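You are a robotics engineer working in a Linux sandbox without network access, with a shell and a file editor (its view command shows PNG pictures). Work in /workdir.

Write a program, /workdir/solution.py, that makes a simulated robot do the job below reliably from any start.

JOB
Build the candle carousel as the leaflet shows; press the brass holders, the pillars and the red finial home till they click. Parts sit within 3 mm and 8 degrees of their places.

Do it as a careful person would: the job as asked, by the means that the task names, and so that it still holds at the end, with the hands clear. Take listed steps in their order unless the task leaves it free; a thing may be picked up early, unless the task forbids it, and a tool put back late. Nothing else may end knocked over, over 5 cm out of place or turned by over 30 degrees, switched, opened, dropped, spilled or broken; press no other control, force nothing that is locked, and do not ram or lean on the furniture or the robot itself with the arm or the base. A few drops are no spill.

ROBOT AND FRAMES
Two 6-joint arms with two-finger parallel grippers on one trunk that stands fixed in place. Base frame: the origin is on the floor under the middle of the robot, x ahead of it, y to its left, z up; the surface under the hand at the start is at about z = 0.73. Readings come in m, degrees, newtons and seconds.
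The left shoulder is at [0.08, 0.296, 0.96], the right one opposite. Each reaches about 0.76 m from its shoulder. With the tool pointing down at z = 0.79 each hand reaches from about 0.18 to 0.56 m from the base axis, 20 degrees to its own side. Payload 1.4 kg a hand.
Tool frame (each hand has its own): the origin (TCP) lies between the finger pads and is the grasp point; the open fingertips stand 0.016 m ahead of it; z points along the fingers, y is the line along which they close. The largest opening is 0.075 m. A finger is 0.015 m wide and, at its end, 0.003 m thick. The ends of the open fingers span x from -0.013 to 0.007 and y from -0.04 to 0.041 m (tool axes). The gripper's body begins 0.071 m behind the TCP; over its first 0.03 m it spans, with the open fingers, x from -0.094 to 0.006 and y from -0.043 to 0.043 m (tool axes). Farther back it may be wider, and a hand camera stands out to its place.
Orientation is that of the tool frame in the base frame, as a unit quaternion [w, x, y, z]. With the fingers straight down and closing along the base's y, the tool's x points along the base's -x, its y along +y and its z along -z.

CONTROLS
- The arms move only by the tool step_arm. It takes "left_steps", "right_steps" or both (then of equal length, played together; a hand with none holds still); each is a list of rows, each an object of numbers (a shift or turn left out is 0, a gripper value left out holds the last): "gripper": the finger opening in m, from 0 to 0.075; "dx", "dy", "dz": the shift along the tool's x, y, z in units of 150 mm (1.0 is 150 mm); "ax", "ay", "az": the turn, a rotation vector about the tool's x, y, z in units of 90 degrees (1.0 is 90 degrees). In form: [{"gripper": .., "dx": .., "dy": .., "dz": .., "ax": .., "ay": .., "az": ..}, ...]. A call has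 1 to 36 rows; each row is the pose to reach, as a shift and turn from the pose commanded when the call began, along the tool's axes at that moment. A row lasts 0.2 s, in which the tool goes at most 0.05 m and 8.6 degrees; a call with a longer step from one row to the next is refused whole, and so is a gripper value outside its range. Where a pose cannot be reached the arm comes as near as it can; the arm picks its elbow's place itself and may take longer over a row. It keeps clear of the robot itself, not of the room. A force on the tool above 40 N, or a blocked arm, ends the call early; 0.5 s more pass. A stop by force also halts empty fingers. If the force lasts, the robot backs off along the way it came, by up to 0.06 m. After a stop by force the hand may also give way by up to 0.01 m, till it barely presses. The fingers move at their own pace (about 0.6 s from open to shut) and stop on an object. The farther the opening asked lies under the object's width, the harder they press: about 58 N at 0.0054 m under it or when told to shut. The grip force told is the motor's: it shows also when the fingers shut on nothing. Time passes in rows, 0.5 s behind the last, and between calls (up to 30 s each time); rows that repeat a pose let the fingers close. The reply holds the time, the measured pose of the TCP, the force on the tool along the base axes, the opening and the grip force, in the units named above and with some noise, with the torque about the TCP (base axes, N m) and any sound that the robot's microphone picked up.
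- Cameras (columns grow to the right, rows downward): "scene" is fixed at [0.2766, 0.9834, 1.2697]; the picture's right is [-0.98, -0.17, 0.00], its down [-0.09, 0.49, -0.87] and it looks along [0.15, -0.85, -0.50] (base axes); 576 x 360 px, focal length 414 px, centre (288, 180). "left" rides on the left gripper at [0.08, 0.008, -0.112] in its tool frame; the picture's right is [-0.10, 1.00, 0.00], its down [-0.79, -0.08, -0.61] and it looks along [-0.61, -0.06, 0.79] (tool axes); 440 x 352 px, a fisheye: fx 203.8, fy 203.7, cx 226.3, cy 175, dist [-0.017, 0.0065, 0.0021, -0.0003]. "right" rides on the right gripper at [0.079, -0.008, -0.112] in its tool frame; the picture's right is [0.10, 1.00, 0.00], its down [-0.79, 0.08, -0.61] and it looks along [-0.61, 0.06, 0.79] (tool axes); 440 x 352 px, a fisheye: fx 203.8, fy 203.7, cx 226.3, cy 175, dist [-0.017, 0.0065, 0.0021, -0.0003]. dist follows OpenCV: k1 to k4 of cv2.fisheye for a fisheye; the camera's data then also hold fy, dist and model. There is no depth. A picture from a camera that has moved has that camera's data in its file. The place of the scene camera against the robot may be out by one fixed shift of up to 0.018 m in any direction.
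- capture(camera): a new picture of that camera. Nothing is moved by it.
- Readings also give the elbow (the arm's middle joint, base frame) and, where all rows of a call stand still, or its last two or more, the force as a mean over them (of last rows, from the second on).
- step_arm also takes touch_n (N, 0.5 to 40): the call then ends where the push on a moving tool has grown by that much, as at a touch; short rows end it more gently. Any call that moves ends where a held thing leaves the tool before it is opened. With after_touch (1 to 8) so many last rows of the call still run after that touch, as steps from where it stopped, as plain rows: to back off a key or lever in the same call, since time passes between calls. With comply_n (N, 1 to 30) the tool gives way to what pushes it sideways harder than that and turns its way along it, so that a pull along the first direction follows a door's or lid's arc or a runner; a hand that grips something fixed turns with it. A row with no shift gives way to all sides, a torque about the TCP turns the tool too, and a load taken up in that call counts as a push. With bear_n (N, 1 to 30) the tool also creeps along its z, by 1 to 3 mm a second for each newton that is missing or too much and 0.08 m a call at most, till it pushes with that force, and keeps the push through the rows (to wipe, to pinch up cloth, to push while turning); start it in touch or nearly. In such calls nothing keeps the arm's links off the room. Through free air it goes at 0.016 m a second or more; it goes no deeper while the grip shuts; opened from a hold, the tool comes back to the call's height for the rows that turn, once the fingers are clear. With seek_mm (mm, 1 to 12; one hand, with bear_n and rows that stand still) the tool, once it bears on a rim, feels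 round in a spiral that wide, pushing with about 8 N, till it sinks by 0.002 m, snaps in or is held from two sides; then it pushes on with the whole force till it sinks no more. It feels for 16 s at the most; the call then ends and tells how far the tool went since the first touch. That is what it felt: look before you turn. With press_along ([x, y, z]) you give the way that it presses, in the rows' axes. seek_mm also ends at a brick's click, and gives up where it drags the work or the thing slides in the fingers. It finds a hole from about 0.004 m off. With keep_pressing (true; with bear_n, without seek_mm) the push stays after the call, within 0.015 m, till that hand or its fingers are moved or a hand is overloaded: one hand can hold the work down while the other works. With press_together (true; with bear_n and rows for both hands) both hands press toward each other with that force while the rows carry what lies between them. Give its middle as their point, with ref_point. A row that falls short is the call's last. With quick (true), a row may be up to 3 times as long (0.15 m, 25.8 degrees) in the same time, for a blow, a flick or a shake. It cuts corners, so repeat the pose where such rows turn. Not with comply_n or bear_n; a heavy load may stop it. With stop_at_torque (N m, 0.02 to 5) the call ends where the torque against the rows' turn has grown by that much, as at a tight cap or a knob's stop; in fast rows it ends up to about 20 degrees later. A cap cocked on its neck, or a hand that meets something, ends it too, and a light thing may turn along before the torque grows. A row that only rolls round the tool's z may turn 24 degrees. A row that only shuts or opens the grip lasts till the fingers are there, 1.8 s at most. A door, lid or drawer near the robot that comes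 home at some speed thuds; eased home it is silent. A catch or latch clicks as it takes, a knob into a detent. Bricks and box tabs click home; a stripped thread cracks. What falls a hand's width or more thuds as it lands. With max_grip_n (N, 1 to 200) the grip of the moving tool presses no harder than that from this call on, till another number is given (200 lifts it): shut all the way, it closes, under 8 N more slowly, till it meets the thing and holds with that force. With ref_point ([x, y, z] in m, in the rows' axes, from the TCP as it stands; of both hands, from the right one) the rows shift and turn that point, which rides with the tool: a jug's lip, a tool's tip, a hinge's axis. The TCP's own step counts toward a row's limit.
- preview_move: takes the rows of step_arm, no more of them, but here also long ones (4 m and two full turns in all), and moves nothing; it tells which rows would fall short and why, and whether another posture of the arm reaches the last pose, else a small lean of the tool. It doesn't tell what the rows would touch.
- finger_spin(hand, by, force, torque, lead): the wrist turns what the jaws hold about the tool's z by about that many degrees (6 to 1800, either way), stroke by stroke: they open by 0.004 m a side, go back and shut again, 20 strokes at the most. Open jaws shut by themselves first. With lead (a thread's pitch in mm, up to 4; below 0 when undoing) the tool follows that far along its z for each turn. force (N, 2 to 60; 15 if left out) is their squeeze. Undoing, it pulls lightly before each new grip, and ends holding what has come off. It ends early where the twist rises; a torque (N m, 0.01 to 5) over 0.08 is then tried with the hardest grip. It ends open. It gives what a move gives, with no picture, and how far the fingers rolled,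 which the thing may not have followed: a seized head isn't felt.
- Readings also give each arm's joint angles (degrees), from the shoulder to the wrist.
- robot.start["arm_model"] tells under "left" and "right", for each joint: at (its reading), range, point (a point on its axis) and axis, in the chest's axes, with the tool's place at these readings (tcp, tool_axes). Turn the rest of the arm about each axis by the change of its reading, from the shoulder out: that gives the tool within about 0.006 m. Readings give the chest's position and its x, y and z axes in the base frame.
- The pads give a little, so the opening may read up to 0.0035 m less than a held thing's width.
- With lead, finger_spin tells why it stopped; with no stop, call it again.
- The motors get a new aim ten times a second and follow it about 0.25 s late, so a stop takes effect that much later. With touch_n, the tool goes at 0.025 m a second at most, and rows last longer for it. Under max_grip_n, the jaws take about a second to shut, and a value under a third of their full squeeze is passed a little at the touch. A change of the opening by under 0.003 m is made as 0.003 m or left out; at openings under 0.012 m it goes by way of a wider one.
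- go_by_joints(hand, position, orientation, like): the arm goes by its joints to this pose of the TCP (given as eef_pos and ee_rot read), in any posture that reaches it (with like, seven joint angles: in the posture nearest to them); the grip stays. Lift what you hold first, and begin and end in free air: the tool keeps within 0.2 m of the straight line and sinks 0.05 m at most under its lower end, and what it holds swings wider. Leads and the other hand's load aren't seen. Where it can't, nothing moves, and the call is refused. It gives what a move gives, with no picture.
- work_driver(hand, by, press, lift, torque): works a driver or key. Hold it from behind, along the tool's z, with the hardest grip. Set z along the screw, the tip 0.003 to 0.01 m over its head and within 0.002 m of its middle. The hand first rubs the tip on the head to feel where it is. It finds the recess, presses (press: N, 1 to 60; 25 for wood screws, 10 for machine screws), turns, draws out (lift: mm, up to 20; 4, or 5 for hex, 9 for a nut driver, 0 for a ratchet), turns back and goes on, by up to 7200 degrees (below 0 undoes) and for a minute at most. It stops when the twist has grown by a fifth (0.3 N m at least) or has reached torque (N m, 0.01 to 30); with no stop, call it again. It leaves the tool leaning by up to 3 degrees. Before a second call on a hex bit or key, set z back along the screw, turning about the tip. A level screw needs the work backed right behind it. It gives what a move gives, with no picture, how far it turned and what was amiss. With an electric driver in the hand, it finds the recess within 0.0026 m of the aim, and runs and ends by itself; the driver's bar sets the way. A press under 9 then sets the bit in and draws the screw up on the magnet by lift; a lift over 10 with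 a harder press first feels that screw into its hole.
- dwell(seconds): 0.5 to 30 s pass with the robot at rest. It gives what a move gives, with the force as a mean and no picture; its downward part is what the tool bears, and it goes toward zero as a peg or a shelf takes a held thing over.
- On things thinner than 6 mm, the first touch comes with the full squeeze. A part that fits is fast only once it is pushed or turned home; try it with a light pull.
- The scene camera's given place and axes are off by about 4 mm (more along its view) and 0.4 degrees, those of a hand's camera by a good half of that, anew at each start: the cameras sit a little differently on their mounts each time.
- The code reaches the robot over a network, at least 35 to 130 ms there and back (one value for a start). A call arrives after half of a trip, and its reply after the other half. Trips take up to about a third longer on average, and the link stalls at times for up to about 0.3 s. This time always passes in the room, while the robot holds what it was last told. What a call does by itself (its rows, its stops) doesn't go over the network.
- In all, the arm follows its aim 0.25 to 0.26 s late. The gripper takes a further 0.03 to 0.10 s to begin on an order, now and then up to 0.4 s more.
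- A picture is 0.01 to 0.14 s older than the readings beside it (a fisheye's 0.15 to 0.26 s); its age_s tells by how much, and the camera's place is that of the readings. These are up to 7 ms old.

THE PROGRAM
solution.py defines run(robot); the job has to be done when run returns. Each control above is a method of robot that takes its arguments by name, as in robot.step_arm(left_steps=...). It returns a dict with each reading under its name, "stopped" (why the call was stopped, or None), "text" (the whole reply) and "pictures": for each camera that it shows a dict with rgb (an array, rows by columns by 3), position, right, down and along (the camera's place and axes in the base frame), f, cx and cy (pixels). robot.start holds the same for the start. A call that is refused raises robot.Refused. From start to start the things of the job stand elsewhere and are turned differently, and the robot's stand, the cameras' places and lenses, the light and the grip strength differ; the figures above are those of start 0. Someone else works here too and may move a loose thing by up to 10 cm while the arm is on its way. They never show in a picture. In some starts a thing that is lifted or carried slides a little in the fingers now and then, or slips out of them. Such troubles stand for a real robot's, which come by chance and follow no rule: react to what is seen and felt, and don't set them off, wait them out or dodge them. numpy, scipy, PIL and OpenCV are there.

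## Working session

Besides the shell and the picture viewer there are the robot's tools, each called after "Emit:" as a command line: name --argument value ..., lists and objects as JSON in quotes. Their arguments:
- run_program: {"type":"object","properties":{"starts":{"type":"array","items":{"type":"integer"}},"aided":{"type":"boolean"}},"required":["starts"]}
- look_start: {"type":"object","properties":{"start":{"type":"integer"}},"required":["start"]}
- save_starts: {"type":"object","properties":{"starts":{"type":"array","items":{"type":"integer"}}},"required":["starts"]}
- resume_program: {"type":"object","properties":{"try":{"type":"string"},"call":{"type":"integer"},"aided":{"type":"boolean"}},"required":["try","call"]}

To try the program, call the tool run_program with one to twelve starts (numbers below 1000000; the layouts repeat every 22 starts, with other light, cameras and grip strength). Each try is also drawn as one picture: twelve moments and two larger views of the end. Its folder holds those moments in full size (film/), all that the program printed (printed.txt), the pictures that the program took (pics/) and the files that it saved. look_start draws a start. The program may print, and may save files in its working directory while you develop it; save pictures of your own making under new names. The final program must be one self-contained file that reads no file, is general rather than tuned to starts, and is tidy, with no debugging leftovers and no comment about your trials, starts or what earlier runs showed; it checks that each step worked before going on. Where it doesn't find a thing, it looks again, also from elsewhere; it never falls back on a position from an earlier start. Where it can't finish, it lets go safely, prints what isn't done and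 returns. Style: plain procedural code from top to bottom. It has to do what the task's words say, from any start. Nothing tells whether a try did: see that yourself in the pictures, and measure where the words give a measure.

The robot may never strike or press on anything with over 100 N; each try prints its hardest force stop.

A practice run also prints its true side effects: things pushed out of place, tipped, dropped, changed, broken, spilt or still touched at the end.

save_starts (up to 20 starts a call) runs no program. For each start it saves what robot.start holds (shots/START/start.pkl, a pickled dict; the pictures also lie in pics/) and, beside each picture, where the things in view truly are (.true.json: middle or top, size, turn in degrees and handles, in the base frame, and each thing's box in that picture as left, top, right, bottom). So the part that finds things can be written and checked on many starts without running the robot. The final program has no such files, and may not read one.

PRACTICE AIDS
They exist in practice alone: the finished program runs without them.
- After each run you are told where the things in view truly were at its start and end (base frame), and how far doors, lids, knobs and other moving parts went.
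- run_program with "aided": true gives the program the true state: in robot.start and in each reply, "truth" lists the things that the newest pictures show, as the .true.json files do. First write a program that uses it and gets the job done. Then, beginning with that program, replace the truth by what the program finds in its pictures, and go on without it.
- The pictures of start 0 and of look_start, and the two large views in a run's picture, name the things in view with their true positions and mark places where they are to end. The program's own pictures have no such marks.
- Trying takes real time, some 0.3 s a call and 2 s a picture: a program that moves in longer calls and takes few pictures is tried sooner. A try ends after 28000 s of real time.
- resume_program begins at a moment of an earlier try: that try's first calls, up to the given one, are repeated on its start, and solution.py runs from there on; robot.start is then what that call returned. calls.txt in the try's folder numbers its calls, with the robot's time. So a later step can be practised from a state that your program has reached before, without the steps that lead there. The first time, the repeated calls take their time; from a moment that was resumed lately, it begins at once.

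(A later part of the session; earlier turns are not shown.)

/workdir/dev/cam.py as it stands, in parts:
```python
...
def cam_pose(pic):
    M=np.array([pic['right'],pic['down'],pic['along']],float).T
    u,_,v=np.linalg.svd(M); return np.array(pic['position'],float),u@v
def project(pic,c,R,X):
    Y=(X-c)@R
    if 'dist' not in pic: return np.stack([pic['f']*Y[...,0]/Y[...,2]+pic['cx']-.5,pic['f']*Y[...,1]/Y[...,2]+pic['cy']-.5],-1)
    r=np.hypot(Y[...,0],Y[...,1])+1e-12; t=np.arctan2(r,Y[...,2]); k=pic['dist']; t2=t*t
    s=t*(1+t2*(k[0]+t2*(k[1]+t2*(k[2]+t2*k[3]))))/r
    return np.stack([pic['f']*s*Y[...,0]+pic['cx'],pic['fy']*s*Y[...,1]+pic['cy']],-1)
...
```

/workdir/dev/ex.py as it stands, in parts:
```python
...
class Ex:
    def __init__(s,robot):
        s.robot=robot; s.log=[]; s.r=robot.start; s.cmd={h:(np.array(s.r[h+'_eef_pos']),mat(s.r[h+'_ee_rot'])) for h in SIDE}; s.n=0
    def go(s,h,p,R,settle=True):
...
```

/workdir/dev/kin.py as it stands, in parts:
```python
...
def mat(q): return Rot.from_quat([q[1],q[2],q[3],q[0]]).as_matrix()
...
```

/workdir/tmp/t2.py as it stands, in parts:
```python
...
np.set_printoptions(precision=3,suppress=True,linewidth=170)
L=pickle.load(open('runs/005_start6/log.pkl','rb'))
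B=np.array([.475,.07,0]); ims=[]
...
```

View /workdir/tmp/a.png

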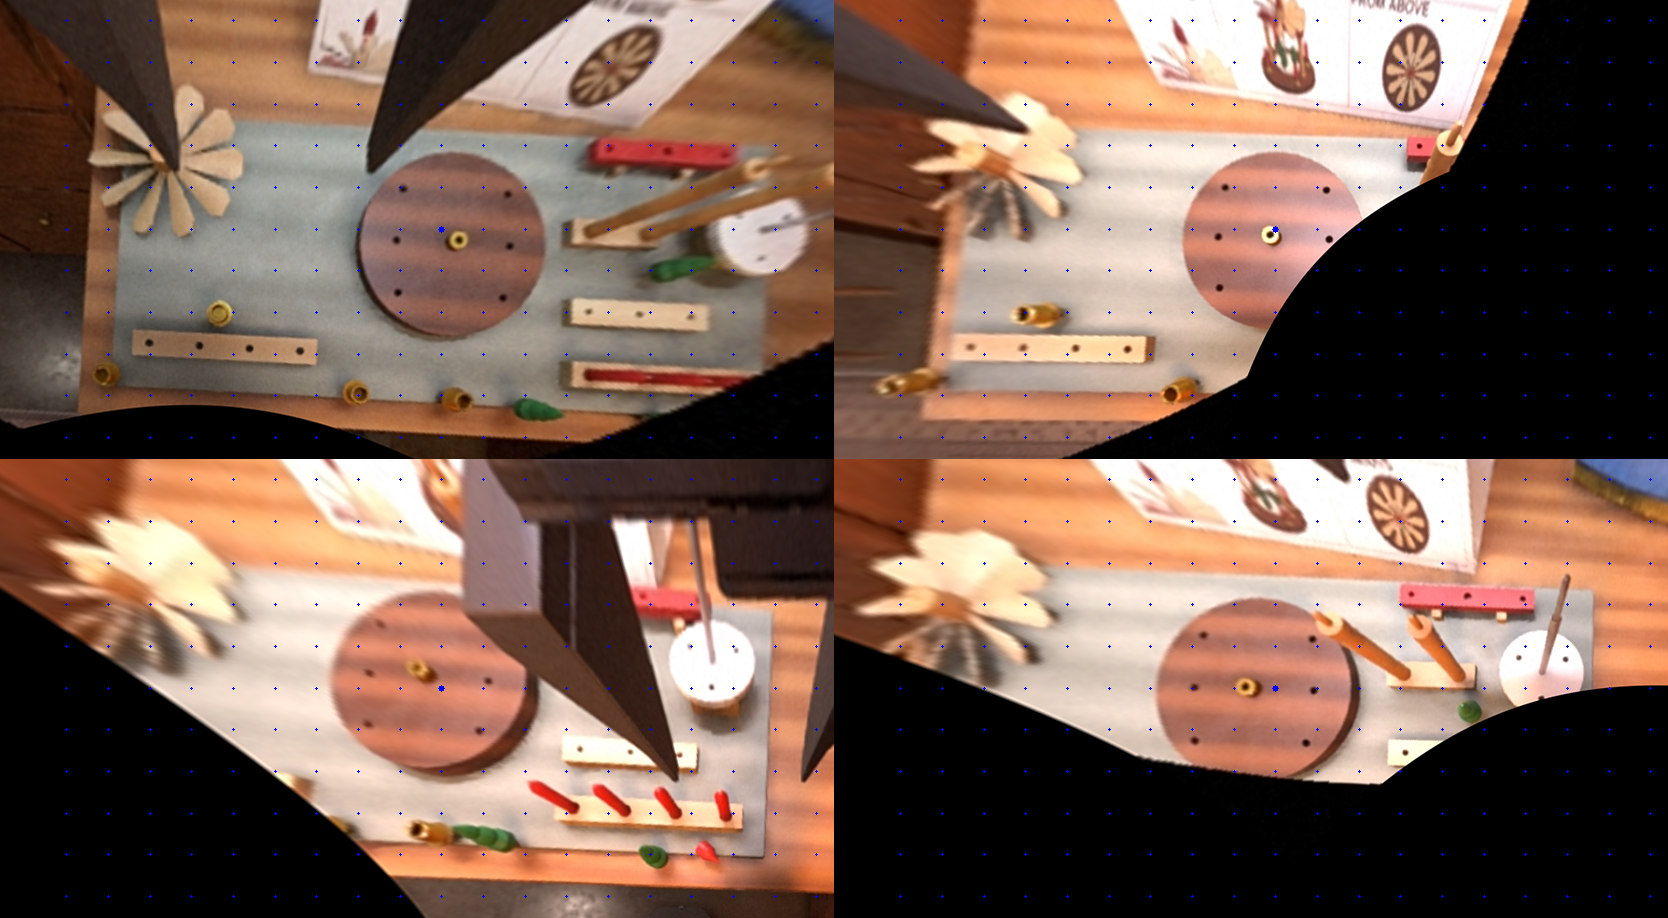

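```bash
cd /workdir; cat > dev/vis.py <<'E'
import numpy as np, cv2
from scipy.spatial.transform import Rotation as Rot
from cam import *
UP=np.array([0,0,1.])
def unit(v): return v/(np.linalg.norm(v,axis=-1,keepdims=True)+1e-12)
def turn(v): return Rot.from_rotvec(v).as_matrix()
def rotvec(R): return Rot.from_matrix(R).as_rotvec()
def frame(a):
    a=unit(np.asarray(a,float)); x=unit(np.cross([0,1,0] if abs(a[1])<.9 else [0,0,1],a)); return np.stack([x,np.cross(a,x),a],1)
# log chroma (red/green, green/blue) and log brightness of the materials
COLOUR={'mat':(0,0,0),'table':(.5,.55,-.2),'base':(.55,.2,-.6),'rack':(.28,.3,.1),'pillar':(.45,.6,-.2),'brass':(.45,1.2,-.6),'red':(1.3,.1,-.5),
        'green':(-.5,.7,-.9),'white':(.06,0,.4),'steel':(.2,.1,-.3),'hole':(.5,.3,-2),'fan':(.28,.3,0),'hub':(.45,.5,-.2),'room':(.3,.3,-.5)}
def lathe(name,col,prof,o,axis=UP,holes=(),R=None):
    P=np.array(prof,float)/1000
    return dict(name=name,col=col,prof=P,o=np.array(o,float),R=frame(axis) if R is None else R,holes=np.array(holes,float).reshape(-1,4)/1000,
                mid=np.array([0,0,(P[:,1].min()+P[:,1].max())/2]),rad=np.hypot(P[:,0].max(),np.ptp(P[:,1])/2))
def box(name,col,size,o,holes=(),R=None):
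    s=np.array(size,float)/1000
    return dict(name=name,col=col,size=s,o=np.array(o,float),R=np.eye(3) if R is None else R,holes=np.array(holes,float).reshape(-1,4)/1000,mid=np.array([0,0,s[2]/2]),rad=np.linalg.norm(s)/2)
def hit(b,c,D):
    """Distance along the unit rays D from c at which they enter the body."""
    t=np.full(len(D),np.inf); m=b['o']+b['R']@b['mid']-c
    near=np.nonzero(m@m-np.maximum(D@m,0)**2<b['rad']**2)[0]
    if not len(near): return t
    e=(c-b['o'])@b['R']; d=D[near]@b['R']
    with np.errstate(all='ignore'):
        if 'size' in b:
            t0=(b['mid']-b['size']/2-e)/d; t1=(b['mid']+b['size']/2-e)/d
            lo=np.minimum(t0,t1).max(1); t[near]=np.where((lo<np.maximum(t0,t1).min(1))&(lo>0),lo,np.inf); return t
        r0,z0=b['prof'][:-1].T; dr,dz=np.diff(b['prof'],axis=0).T; dx,dy,dw=d.T[:,:,None]
        flat=np.abs(dz)<1e-6; k=dr/np.where(flat,1,dz); q=r0+k*(e[2]-z0)
        A=dx*dx+dy*dy-(k*dw)**2; B=e[0]*dx+e[1]*dy-q*k*dw; C=e[0]**2+e[1]**2-q*q
        s=np.where(flat,(z0-e[2])/dw,(-B-np.sign(dz)*np.sqrt(B*B-A*C))/A)
        f=np.where(flat,(np.hypot(e[0]+s*dx,e[1]+s*dy)-r0)/dr,(e[2]+s*dw-z0)/dz)
        t[near]=np.where((f>=0)&(f<=1)&(s>0),s,np.inf).min(1)
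    return t
def cast(scene,c,D):
    T=np.stack([hit(b,c,D) for b in scene]); t=T.min(0); return t,np.where(np.isfinite(t),T.argmin(0),-1)
def outline(b,c,step):
    """Points on the body's edges as seen from c: place, tangent, outward direction, kind (0 outline, 1 crease, 2 hole)."""
    e=(c-b['o'])@b['R']; out=[]
    def add(X,T,M,kind): out.append(np.column_stack([X,np.broadcast_to(T,X.shape),np.broadcast_to(M,X.shape),np.broadcast_to(kind,len(X))]))
    def ring(r):
        n=max(8,int(2*np.pi*r/step)); a=np.arctan2(e[1],e[0])+(np.arange(n)+.5)*2*np.pi/n
        return np.stack([np.cos(a),np.sin(a),0*a],1),np.stack([-np.sin(a),np.cos(a),0*a],1)
    def along(L): n=max(1,int(L/step)); return ((np.arange(n)+.5)/n)[:,None]
    if 'size' in b:
        I=np.eye(3); h=b['size']/2
        for i in range(3):
            j,k=(i+1)%3,(i+2)%3
            for sj in(-1,1):
                for sk in(-1,1):
                    p=b['mid']+sj*h[j]*I[j]+sk*h[k]*I[k]; f=int(sj*(e-p)[j]>0)+int(sk*(e-p)[k]>0)
                    if f: add(p+(2*along(2*h[i])-1)*h[i]*I[i],I[i],(sj*I[j]+sk*I[k])*.7,f-1)
    else:
        P=b['prof']; d=np.diff(P,axis=0); L=np.hypot(*d.T); N=np.stack([d[:,1],-d[:,0]],1)/L[:,None]; rho=np.hypot(e[0],e[1])+1e-9
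        for i in range(len(d)):
            r,z=P[i]
            if i and r>0:
                U,T=ring(r); v=np.stack([U@e-r,np.full(len(U),e[2]-z)],1); f0=v@N[i-1]>0; f1=v@N[i]>0; m=unit(N[i-1]+N[i])
                sil=(f0!=f1)&(d[i-1,0]*d[i,1]>d[i-1,1]*d[i,0]); keep=sil|(f0&f1&(N[i-1]@N[i]<.5))
                add((r*U+z*UP)[keep],T[keep],(m[0]*U+m[1]*UP)[keep],1-sil[keep])
            if N[i,0]>1e-3:
                co=(N[i,0]*r-N[i,1]*(e[2]-z))/(N[i,0]*rho)
                if abs(co)<1 and L[i]>.5*step:
                    S=P[i]+along(L[i])*d[i]
                    for s in(-1,1):
                        a=np.arctan2(e[1],e[0])+s*np.arccos(co); U=np.array([np.cos(a),np.sin(a),0])
                        add(S[:,:1]*U+S[:,1:]*UP,(d[i,0]*U+d[i,1]*UP)/L[i],N[i,0]*U+N[i,1]*UP,0)
    for x,y,z,r in b['holes']:
        if e[2]>z: U,T=ring(r); add(r*U+[x,y,z],T,U+.5*UP*0,2)
    A=np.vstack(out); R=b['R'].T
    return A[:,:3]@R+b['o'],A[:,3:6]@R,A[:,6:9]@R,A[:,9].astype(int)
def prepare(pic,opening):
    v=dict(pic); v['c'],v['R']=cam_pose(pic); v['rgb']=np.ascontiguousarray(pic['rgb'][...,:3])
    v['img']=v['rgb'].astype(np.float32); l=np.log(cv2.GaussianBlur(v['img'],(0,0),.6)+10)
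    v['feat']=np.dstack([l[...,0]-l[...,1],l[...,1]-l[...,2],l.mean(2)])
    return v
def hand_mask(v,c,R,opening):
    """c, R: the camera in the tool's frame."""
    H,W=v['img'].shape[:2]; y,x=np.mgrid[:H,:W]
    m=((np.hypot(x-v['cx'],y-v['cy'])<208)&(x>2)&(x<W-3)&(y>2)&(y<225)).astype(np.uint8)
    for s in(-1,1):
        g=opening/2
        pts=np.array([[x,s*y,z] for x,y,z in[(.008,g-.001,.018),(.008,g+.004,.018),(-.013,g-.001,.018),(-.013,g+.004,.018),(.008,g-.001,-.07),(.008,g+.034,-.06),(-.06,g-.001,-.07)]])
        cv2.fillConvexPoly(m,cv2.convexHull(project(v,c,R,pts).round().astype(np.int32)),0)
    return cv2.erode(m,np.ones((5,5),np.uint8))
def lookup(img,uv):
    sh=uv.shape[:-1]; a=uv.reshape(sh[0],-1,2).astype(np.float32)
    return cv2.remap(img,a,None,cv2.INTER_LINEAR,borderMode=cv2.BORDER_REPLICATE).reshape(sh+img.shape[2:])
def edges(v,scene,which,px=3.):
    """The visible edge points of the bodies `which`, with the colour step expected across each."""
    c,R=v['c'],v['R']; parts=[]
    for i in which:
        b=scene[i]; step=px*max(np.linalg.norm(b['o']+b['R']@b['mid']-c),.1)/v['f']*b.get('coarse',1)
        X,T,M,K=outline(b,c,step); parts.append((X,T,M,K,np.full(len(X),i),np.arange(len(X)),np.full(len(X),step)))
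    X,T,M,K,B,I,S=[np.concatenate(a) for a in zip(*parts)]
    uv=project(v,c,R,X); H,W=v['mask'].shape
    keep=np.nonzero((uv[:,0]>0)&(uv[:,0]<W-1)&(uv[:,1]>0)&(uv[:,1]<H-1)&((X-c)@R[:,2]>0))[0]
    keep=keep[v['mask'][uv[keep,1].round().astype(int),uv[keep,0].round().astype(int)]>0]
    X,T,M,K,B,I,S=[a[keep] for a in(X,T,M,K,B,I,S)]
    dist=np.linalg.norm(X-c,axis=1); side=unit(np.cross(X-c,T)); side*=np.where((side*M).sum(1)<0,-1,1)[:,None]
    t,who=cast(scene,c,unit(X+side*(dist/v['f']*.3)[:,None]*(K==0)[:,None]-c))
    keep=t>dist-.001
    col=np.array([COLOUR[b['col']] for b in scene]+[COLOUR['room']],float)
    want=col[who]-np.where((K==2)[:,None],COLOUR['hole'],col[B]); want[K==1]=0
    return dict(X=X[keep],side=side[keep],kind=K[keep],body=B[keep],behind=who[keep],want=want[keep],idx=I[keep],step=S[keep])
def geometry(v,e):
    """Pixel, pixel normal, and the shift along that normal for a shift of the point."""
    X=e['X']; uv=project(v,v['c'],v['R'],X)
    J=(project(v,v['c'],v['R'],X[:,None]+1e-5*np.eye(3))-uv[:,None])/1e-5
    t=np.einsum('ni,nij->nj',np.cross(e['side'],unit(X-v['c'])),J); n=unit(t[:,::-1]*[1,-1])
    g=np.einsum('nij,nj->ni',J,n); s=np.sign((g*e['side']).sum(1))[:,None]
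    return uv,n*s,g*s
def strength(dF,want):
    """How much a colour step dF (last axis) looks like the expected one, 0..1."""
    w=want*[1,1,.35]; size=np.linalg.norm(w,axis=-1); d=dF*[1,1,.5]
    signed=(d*w).sum(-1)/(size+1e-6); plain=np.linalg.norm(d,axis=-1)*.6
    s=np.maximum(np.where(size>.2,signed,plain),0); return s*s/(s*s+.07**2+(.15*size)**2),s
def search(v,e,uv,n,sigma):
    """The offset along each normal of the edge that fits best, and its weight."""
    K=int(np.ceil(2.5*np.max(sigma)))+3; d=np.arange(-2*K,2*K+1)*.5
    P=uv[:,None]+d[:,None]*n[:,None]; t=(n[:,::-1]*[1,-1])[:,None]*.8
    F=(lookup(v['feat'],P+t)+lookup(v['feat'],P-t))/2; C=lookup(v['img'],P+t)+lookup(v['img'],P-t)+lookup(v['img'],P)
    q,_=strength(F[:,4:]-F[:,:-4],e['want'][:,None]); d=d[2:-2]
    G=np.linalg.norm(C[:,4:]-C[:,:-4]+C[:,3:-1]-C[:,1:-3],axis=2)
    peak=np.zeros(G.shape,bool); peak[:,1:-1]=(G[:,1:-1]>=G[:,:-2])&(G[:,1:-1]>G[:,2:])
    q=q*peak*(lookup(v['mask'],P[:,2:-2])>0)
    k=np.clip((q*np.exp(-.5*(d/np.reshape(sigma,(-1,1)))**2)).argmax(1),1,len(d)-2); r=np.arange(len(k))
    a,b,c=G[r,k-1],G[r,k],G[r,k+1]
    return d[k]+.5*np.clip(.5*(a-c)/(a-2*b+c-1e-6),-.5,.5),q[r,k]
def twist(g,X,o): return np.hstack([g,np.cross(X-o,g)])
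def moved(c,R,x): return c+x[:3],turn(x[3:])@R
def coarse(v,e,cov,rng,n=3000):
    """The best of many camera poses drawn from the prior."""
    uv,nrm,g=geometry(v,e); use=np.nonzero(np.linalg.norm(e['want']*[1,1,.35],axis=1)>.2)[0]; use=rng.permutation(use)[:400]
    X=e['X'][use]; uv=uv[use]; nrm=nrm[use]; want=e['want'][use]
    J=np.stack([(project(v,*moved(v['c'],v['R'],1e-5*x),X)-uv)/1e-5 for x in np.eye(6)]).reshape(6,-1)
    Lc=np.linalg.cholesky(cov); z=rng.standard_normal((n,6)); z[0]=0
    for gap,shrink in((4,.35),(3,.18),(2,.08),(1.5,0)):
        F=cv2.GaussianBlur(v['feat'],(0,0),gap*.5); P=uv+(z@Lc.T@J).reshape(len(z),-1,2)
        q,_=strength(lookup(F,P+gap*nrm)-lookup(F,P-gap*nrm),want); ok=lookup(v['mask'],P)>0
        s=np.where(ok,q,.3).mean(1)-.002*(z*z).sum(1); best=z[np.argsort(-s)[:20]]
        z=np.repeat(best,30,0)+shrink*rng.standard_normal((600,6)); z[:20]=best
    return Lc@best[0]
def locate(v,scene,which,cov,rng,wide=True):
    c0,R0=v['c'].copy(),v['R'].copy(); W=np.linalg.inv(cov)
    if wide: v['c'],v['R']=moved(c0,R0,coarse(v,edges(v,scene,which,4),cov,rng))
    for sigma in(4,2.5,1.5,1):
        e=edges(v,scene,which)
        for _ in range(2):
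            uv,n,g=geometry(v,e); d,q=search(v,e,uv,n,sigma); J=-twist(g,e['X'],v['c'])
            x0=np.r_[v['c']-c0,rotvec(v['R']@R0.T)]; x=np.zeros(6)
            for _ in range(4):
                w=q/(1+((d-J@x)/(.4*sigma))**2)/(.5*sigma)**2*.25
                H=J.T@(w[:,None]*J)+W; x=np.linalg.solve(H,J.T@(w*d)-W@x0)
            v['c'],v['R']=moved(v['c'],v['R'],x)
    v['fit']=np.mean(q*(np.abs(d-J@x)<1)); v['cov']=np.linalg.inv(H); v['n']=len(d)
    return e,d-J@x,q
def draw(v,e,d=None,q=None,k=2,rot=True):
    im=cv2.resize(v['rgb'][...,::-1],None,fx=k,fy=k,interpolation=cv2.INTER_CUBIC); uv=project(v,v['c'],v['R'],e['X'])
    for i,p in enumerate(uv):
        col=(0,255,0) if d is None or (abs(d[i])<.7 and q[i]>.3) else (0,255,255) if q[i]>.3 else (255,0,255)
        x,y=np.round((p+.5)*k-.5).astype(int)
        if 0<=y<im.shape[0] and 0<=x<im.shape[1]: im[y,x]=col
        if k<3: im[y:y+2,x:x+2]=col
    return im[:250*k][::-1,::-1].copy() if rot else im
E
cat > dev/kitp.py <<'E'
from vis import *
PAR=dict(matx0=-185,matx1=135,maty0=-385,maty1=385,math=12,baser=107.5,baseh=20,basech=1,hr=60,pr=66,holer=4,pholer=4,bearr=9,bearh=30,bearhole=4,
 hrx=-135,hry=260,hrl=220,hrw=30,hrh=16,hrr=4,frx=-75,fry=-220,frl=160,frw=30,frh=14,frr=3.3,crx=-145,cry=-260,crl=220,crw=30,crh=16,
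 prx=25,pry=-197.5,prl=105,prw=30,prh=16,tsw=50,tsh=20,cbx=118,cby=-240,cbz=12,cbh=11,cbw=24,cbr=3.3,cbr2=4.2,tablex=-215,tabley=420)
def kit(B,P=PAR,full=True):
    p=type('P',(),P); at=lambda x,y,z=0:np.array([B[0]+x/1000,B[1]+y/1000,.742+z/1000])
    S=[box('mat','mat',(p.matx1-p.matx0,p.maty1-p.maty0,p.math),at((p.matx0+p.matx1)/2,(p.maty0+p.maty1)/2,-p.math)),
       lathe('base','base',[(0,0),(p.baser,0),(p.baser,p.baseh),(0,p.baseh)],at(0,0),holes=[(a*p.hr,b*p.hr,p.baseh,p.holer) for a in(-1,1) for b in(-1,1)]+[(0,b*p.pr,p.baseh,p.pholer) for b in(-1,1)]),
       lathe('bearing','brass',[(0,p.baseh-1),(p.bearr,p.baseh-1),(p.bearr,p.bearh),(0,p.bearh)],at(0,0)),
       box('holder rack','rack',(p.hrw,p.hrl,p.hrh),at(p.hrx,p.hry),[(0,y,p.hrh,p.hrr) for y in(-90,-30,30,90)]),
       box('fir rack','rack',(p.frw,p.frl,p.frh),at(p.frx,p.fry),[(0,y,p.frh,p.frr) for y in(-60,0,60)]),
       box('candle rack','rack',(p.crw,p.crl,p.crh),at(p.crx,p.cry)),
       box('pillar rack','rack',(p.prw,p.prl,p.prh),at(p.prx,p.pry)),
       box('stand','rack',(p.tsw,p.tsw,p.tsh),at(25,-330)),
       box('crossbar','red',(p.cbw,160,p.cbh),at(p.cbx,p.cby,p.cbz),[(0,-p.pr,p.cbh,p.cbr),(0,0,p.cbh,p.cbr2),(0,p.pr,p.cbh,p.cbr)])]
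    S[0]['coarse']=2
    S+=[lathe('candle','red',[(0,0),(7,0),(7,53),(1.5,61),(0,61)],at(-145,y)) for y in(-170,-230,-290,-350)]
    S+=[lathe('pillar','pillar',[(0,0),(3.7,0),(3.7,12),(8.5,12),(8.5,128),(3,128),(3,138),(0,140)],at(25,y,3)) for y in(-165,-230)]
    S+=[box('table','table',(800,1100,30),at(p.tablex+400,p.tabley-550,-42))]
    return S
E
cat > tmp/t3.py <<'E'
import sys,pickle,time; sys.path.insert(0,'dev')
from kin import *; from kitp import *
np.set_printoptions(precision=1,suppress=True,linewidth=170)
L=pickle.load(open('runs/005_start6/log.pkl','rb'))
B=np.array([.475,.07,0]); ims=[]; rng=np.random.default_rng(0); S=kit(B); out=[]
for i,l in enumerate(L):
    if l['tag']=='leaf': continue
    t=time.time(); h=l['h']; v=prepare(l['pic'],0); p,R=np.array(l['r'][h+'_eef_pos']),mat(l['r'][h+'_ee_rot'])
    v['mask']=hand_mask(v,(v['c']-p)@R,R.T@v['R'],l['r'][h+'_opening'])
    c0,R0=v['c'],v['R']
    e,d,q=locate(v,S,range(len(S)-1),np.diag([.007]*3+[.045]*3)**2,rng)
    print(i,h,'fit %.2f n %d'%(v['fit'],v['n']),(v['c']-c0)*1000,np.degrees(rotvec(v['R']@R0.T)),'%.2fs'%(time.time()-t))
    im=draw(v,e,d,q,1); cv2.putText(im,str(i),(3,12),0,.5,(0,255,255)); ims.append(im); out.append((i,v))
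pickle.dump(out,open('tmp/views6.pkl','wb'))
cv2.imwrite('tmp/a.png',np.vstack([np.hstack(ims[i:i+4]) for i in range(0,32,8)]))
E
python3 tmp/t3.py
```

```text
0 left fit 0.58 n 695 [ 2.2 -5.1 -3.6] [-0.3 -0.4  2.8] 0.43s
1 left fit 0.45 n 676 [-1.3 -5.  -2.2] [-0.2  0.7  3.1] 0.29s
2 left fit 0.48 n 651 [ 0.3 -6.  -1.4] [-1.1  0.5  2.7] 0.29s
3 left fit 0.58 n 430 [ 6.1 -2.  -3. ] [-0.3 -0.8  3.2] 0.25s
4 left fit 0.61 n 570 [ 3.6 -3.4 -4. ] [ 0.6 -0.7  3.3] 0.29s
5 left fit 0.63 n 591 [ 4.9 -3.  -2.5] [ 0.7 -0.4  3.4] 0.33s
6 left fit 0.47 n 291 [ 3.9 -4.4 -1.2] [ 1.1 -0.4  3.3] 0.21s
7 left fit 0.52 n 464 [ 6.2 -6.5  0. ] [1.4 0.4 3.3] 0.29s
8 left fit 0.45 n 526 [ 6.4 -4.7  4.4] [-0.8  0.9  3.4] 0.35s
9 left fit 0.43 n 438 [-1.1 -6.2 -8.8] [ 1.1 -2.9  3. ] 0.20s
10 left fit 0.44 n 772 [ 7.2 -1.8  1.3] [-0.5  0.4  2.7] 0.30s
11 left fit 0.49 n 325 [ 6.2 -2.4 -1.7] [ 0.8 -0.3  3.3] 0.21s
12 left fit 0.39 n 41 [-1.5 -4.  -2.3] [-2.8  1.   1.6] 0.08s
13 left fit 0.37 n 35 [-0.8 -6.5 -4.8] [-3.1  0.5  0.9] 0.07s
14 left fit 0.57 n 393 [ 0.2 -5.2  2.1] [ 0.3 -0.   3.3] 0.20s
15 left fit 0.55 n 743 [ 3.8 -3.5 -2.4] [ 0.3 -0.6  3.1] 0.29s
24 right fit 0.41 n 898 [-4.8 -2.5 -1.6] [-0.9 -3.9  2.4] 0.29s
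25 right fit 0.42 n 1202 [-1.8 -2.1  2.5] [-1.2 -3.3  1.2] 0.32s
26 right fit 0.44 n 993 [-4.9 -5.6 -0.2] [-1.7 -3.2  0.6] 0.32s
27 right fit 0.52 n 750 [-5.8 -4.3 10.2] [-1.9 -1.8  0.7] 0.29s
28 right fit 0.52 n 514 [-6.5 -3.9 13.7] [-2.4 -1.1 -0.7] 0.23s
29 right fit 0.57 n 501 [-3.4 -3.   8.9] [-2.4 -1.8  0.2] 0.22s
30 right fit 0.59 n 597 [-1.5 -2.5  4.4] [-2.2 -2.3  1.2] 0.29s
31 right fit 0.62 n 537 [-2.4 -0.4  4.4] [-2.2 -2.1  1.4] 0.26s
32 right fit 0.53 n 310 [-3.1 -3.9  4.7] [-2.5 -1.4  1.1] 0.20s
33 right fit 0.67 n 594 [-1.8 -0.4  4.9] [-1.8 -2.5  1.3] 0.33s
34 right fit 0.60 n 710 [1.3 1.  3.6] [-0.8 -2.6  1.6] 0.28s
35 right fit 0.43 n 457 [-0.7  1.5  3. ] [-1.1 -3.1  0.9] 0.24s
36 right fit 0.49 n 986 [1.  1.1 4.2] [-1.  -2.8  1.3] 0.31s
37 right fit 0.47 n 951 [ 0.7 -0.6  3.1] [-0.6 -3.3  0.8] 0.31s
38 right fit 0.44 n 1065 [ 0.2 -3.3  3.6] [-1.  -2.8  1.5] 0.31s
39 right fit 0.52 n 583 [-2.5 -6.4 -2.3] [-1.5 -2.6  2.1] 0.26s
```

View /workdir/tmp/a.png

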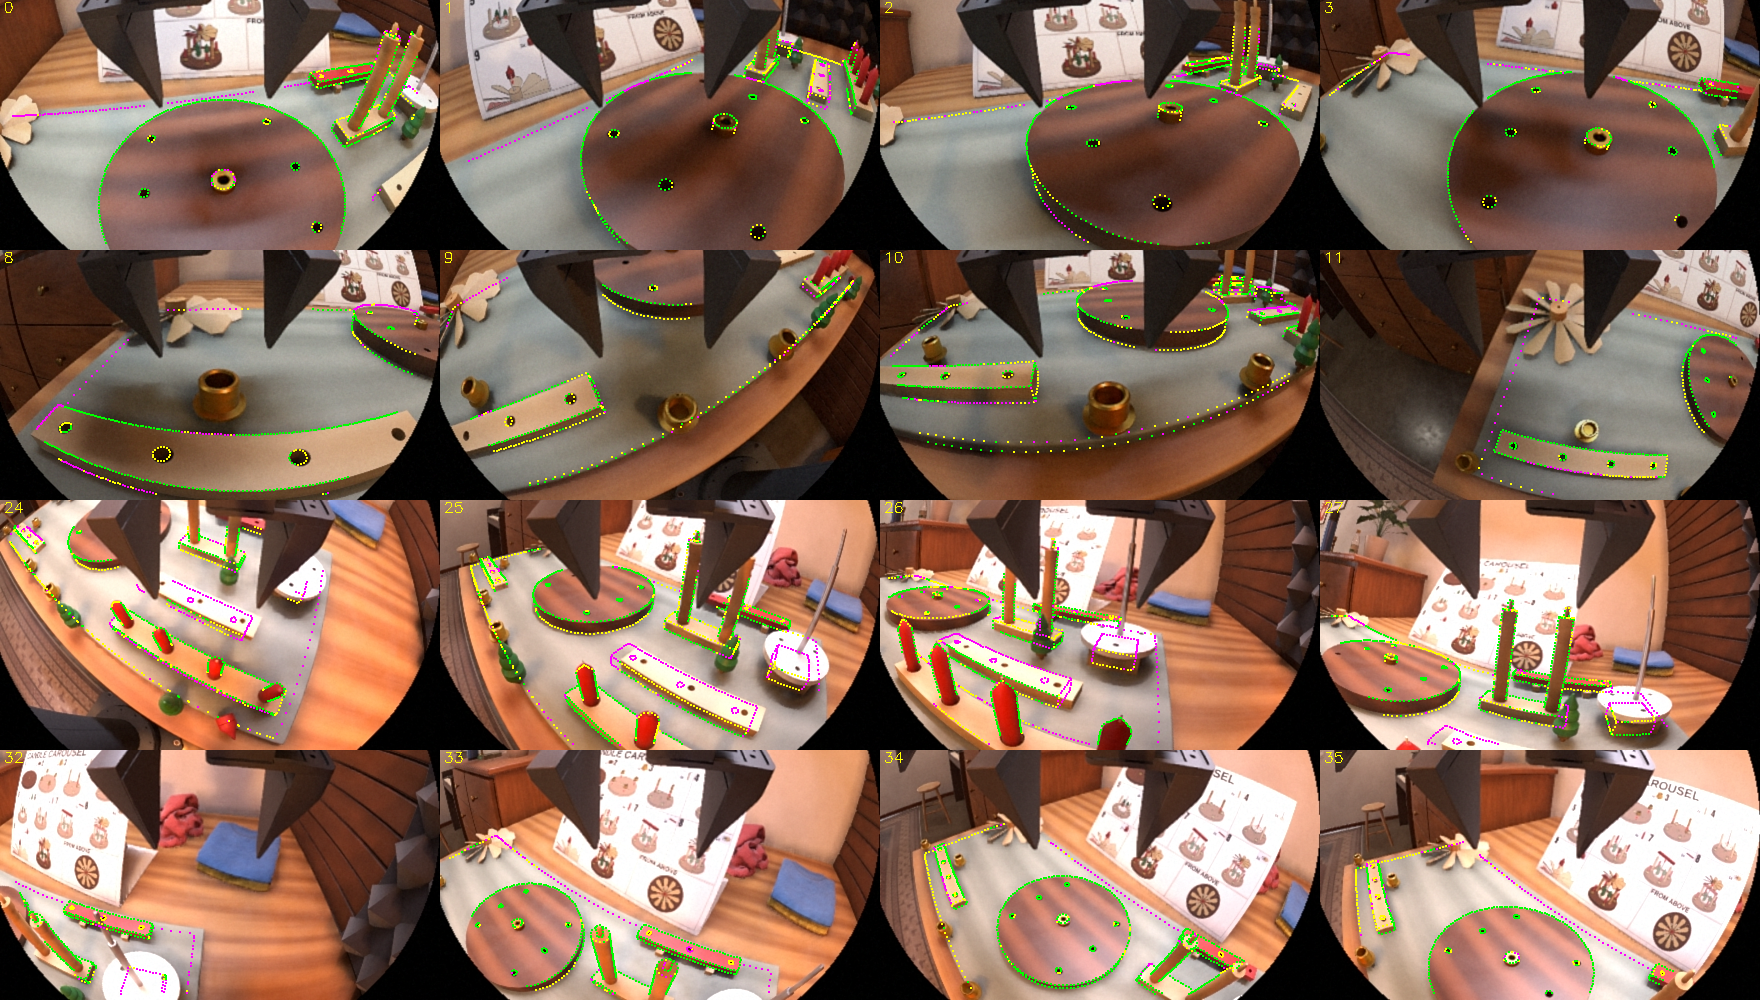

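```bash
cd /workdir; cat > dev/ba.py <<'E'
from vis import *
import copy
def same(a,b):
    return all(np.array_equal(a[k],b[k]) for k in a if k not in('name','col'))
def ba(views,build,P,free,sigmas,prior=5.,which=None,camfree=True,verbose=True):
    """build(P,v)->scene. Optimises P[free] and the cameras."""
    P=dict(P); P0=dict(P); m=len(free)
    for sigma in sigmas:
        H=np.eye(m)/prior**2; gr=-np.array([P[k]-P0[k] for k in free])/prior**2; back=[]; tot=[];cache={}
        for v in views:
            key=v.get('scene',0)
            if key not in cache:
                S=build(P,v); alt=[]
                for k in free:
                    Q=dict(P); Q[k]+=1e-3; S2=build(Q,v); alt.append([(i,S2[i]) for i in range(len(S)) if not same(S[i],S2[i])])
                cache[key]=S,alt
            S,alt=cache[key]
            e=edges(v,S,[i for i,b in enumerate(S) if (which(b) if which else b['name']!='table')],2.5)
            if len(e['X'])<5: continue
            uv,n,g=geometry(v,e); d,q=search(v,e,uv,n,sigma); A=np.zeros((len(d),m))
            for j,ch in enumerate(alt):
                for i,b in ch:
                    s=e['body']==i
                    if not s.any(): continue
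                    st=e['step'][s][0]; X0=outline(S[i],v['c'],st)[0]; X1=outline(b,v['c'],st)[0]
                    if len(X0)==len(X1):
                        dX=(X1-X0)[e['idx'][s]]/1e-3
                        dX[np.linalg.norm(dX,axis=1)>.05]=0
                        A[s,j]=(dX*g[s]).sum(1)
            J=-twist(g,e['X'],v['c']); w=q/(1+(d/(.5*sigma))**2)/(.5*sigma)**2*.25
            Hc=J.T@(w[:,None]*J)+np.diag([1/.003]*3+[1/.02]*3)**2*(1 if camfree else 1e10); Hx=J.T@(w[:,None]*A); bc=J.T@(w*d); Hi=np.linalg.inv(Hc)
            H+=A.T@(w[:,None]*A)-Hx.T@Hi@Hx; gr+=A.T@(w*d)-Hx.T@Hi@bc; back.append((v,Hi,Hx,bc)); tot.append((q*(abs(d)<.5)).mean()); v['last']=(e,d,q)
        x=np.linalg.solve(H,gr)
        for j,k in enumerate(free): P[k]+=x[j]
        for v,Hi,Hx,bc in back: v['c'],v['R']=moved(v['c'],v['R'],Hi@(bc-Hx@x))
        if verbose: print('sigma',sigma,'fit %.3f'%np.mean(tot),'max step %.2f'%abs(x).max())
    sd=np.sqrt(np.diag(np.linalg.inv(H)))
    print(', '.join('%s=%.2f(%.2f)'%(k,P[k],sd[j]) for j,k in enumerate(free)))
    return P
E
cat > tmp/t4.py <<'E'
import sys,pickle,time; sys.path.insert(0,'dev')
from kin import *; from kitp import *; from ba import *
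V=[v for i,v in pickle.load(open('tmp/views6.pkl','rb')) if v['n']>200]
B=np.array([.475,.07,0]); P=dict(PAR,fry=-230,maty0=-400,matx1=128,maty1=392,matx0=-188,baseh=18)
free=[k for k in P if k not in('basech','bearhole','tablex','tabley','math','cbx','cby','cbw','cbz')]
P=ba(V,lambda P,v:kit(B,P),P,free,[4,4,3,3,2,2,1.5,1.5,1,1,1,1,1])
pickle.dump((V,P),open('tmp/ba6.pkl','wb'))
cv2.imwrite('tmp/a.png',np.vstack([np.hstack([draw(V[i],*V[i]['last']) for i in r]) for r in [(2,10),(15,17),(21,13)]]))
E
time python3 tmp/t4.py
```

```text
sigma 4 fit 0.315 max step 12.47
sigma 4 fit 0.464 max step 6.03
sigma 3 fit 0.517 max step 1.73
sigma 3 fit 0.540 max step 0.83
sigma 2 fit 0.550 max step 0.31
sigma 2 fit 0.557 max step 0.20
sigma 1.5 fit 0.561 max step 0.24
sigma 1.5 fit 0.564 max step 0.21
sigma 1 fit 0.566 max step 0.15
sigma 1 fit 0.568 max step 0.13
sigma 1 fit 0.569 max step 0.13
sigma 1 fit 0.569 max step 0.12
sigma 1 fit 0.569 max step 0.13
matx0=-189.64(0.12), matx1=147.36(0.19), maty0=-397.80(0.23), maty1=399.23(0.35), baser=107.59(0.06), baseh=18.84(0.09), hr=61.03(0.08), pr=65.95(0.13), holer=4.17(0.07), pholer=4.19(0.09), bearr=9.76(0.09), bearh=28.25(0.17), hrx=-135.62(0.13), hry=260.82(0.21), hrl=220.63(0.31), hrw=30.25(0.07), hrh=11.52(0.15), hrr=4.66(0.05), frx=-70.33(0.13), fry=-230.12(0.15), frl=160.45(0.40), frw=30.84(0.22), frh=11.32(0.13), frr=3.25(0.13), crx=-145.24(0.11), cry=-259.86(0.20), crl=219.32(0.40), crw=30.16(0.14), crh=14.93(0.20), prx=24.93(0.13), pry=-197.44(0.15), prl=104.96(0.30), prw=30.40(0.21), prh=13.20(0.13), tsw=59.93(0.31), tsh=19.22(0.28), cbh=10.07(0.12), cbr=-3.08(0.28), cbr2=-4.12(0.43)
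real	0m17.792s
user	0m32.580s
sys	0m0.649s
```

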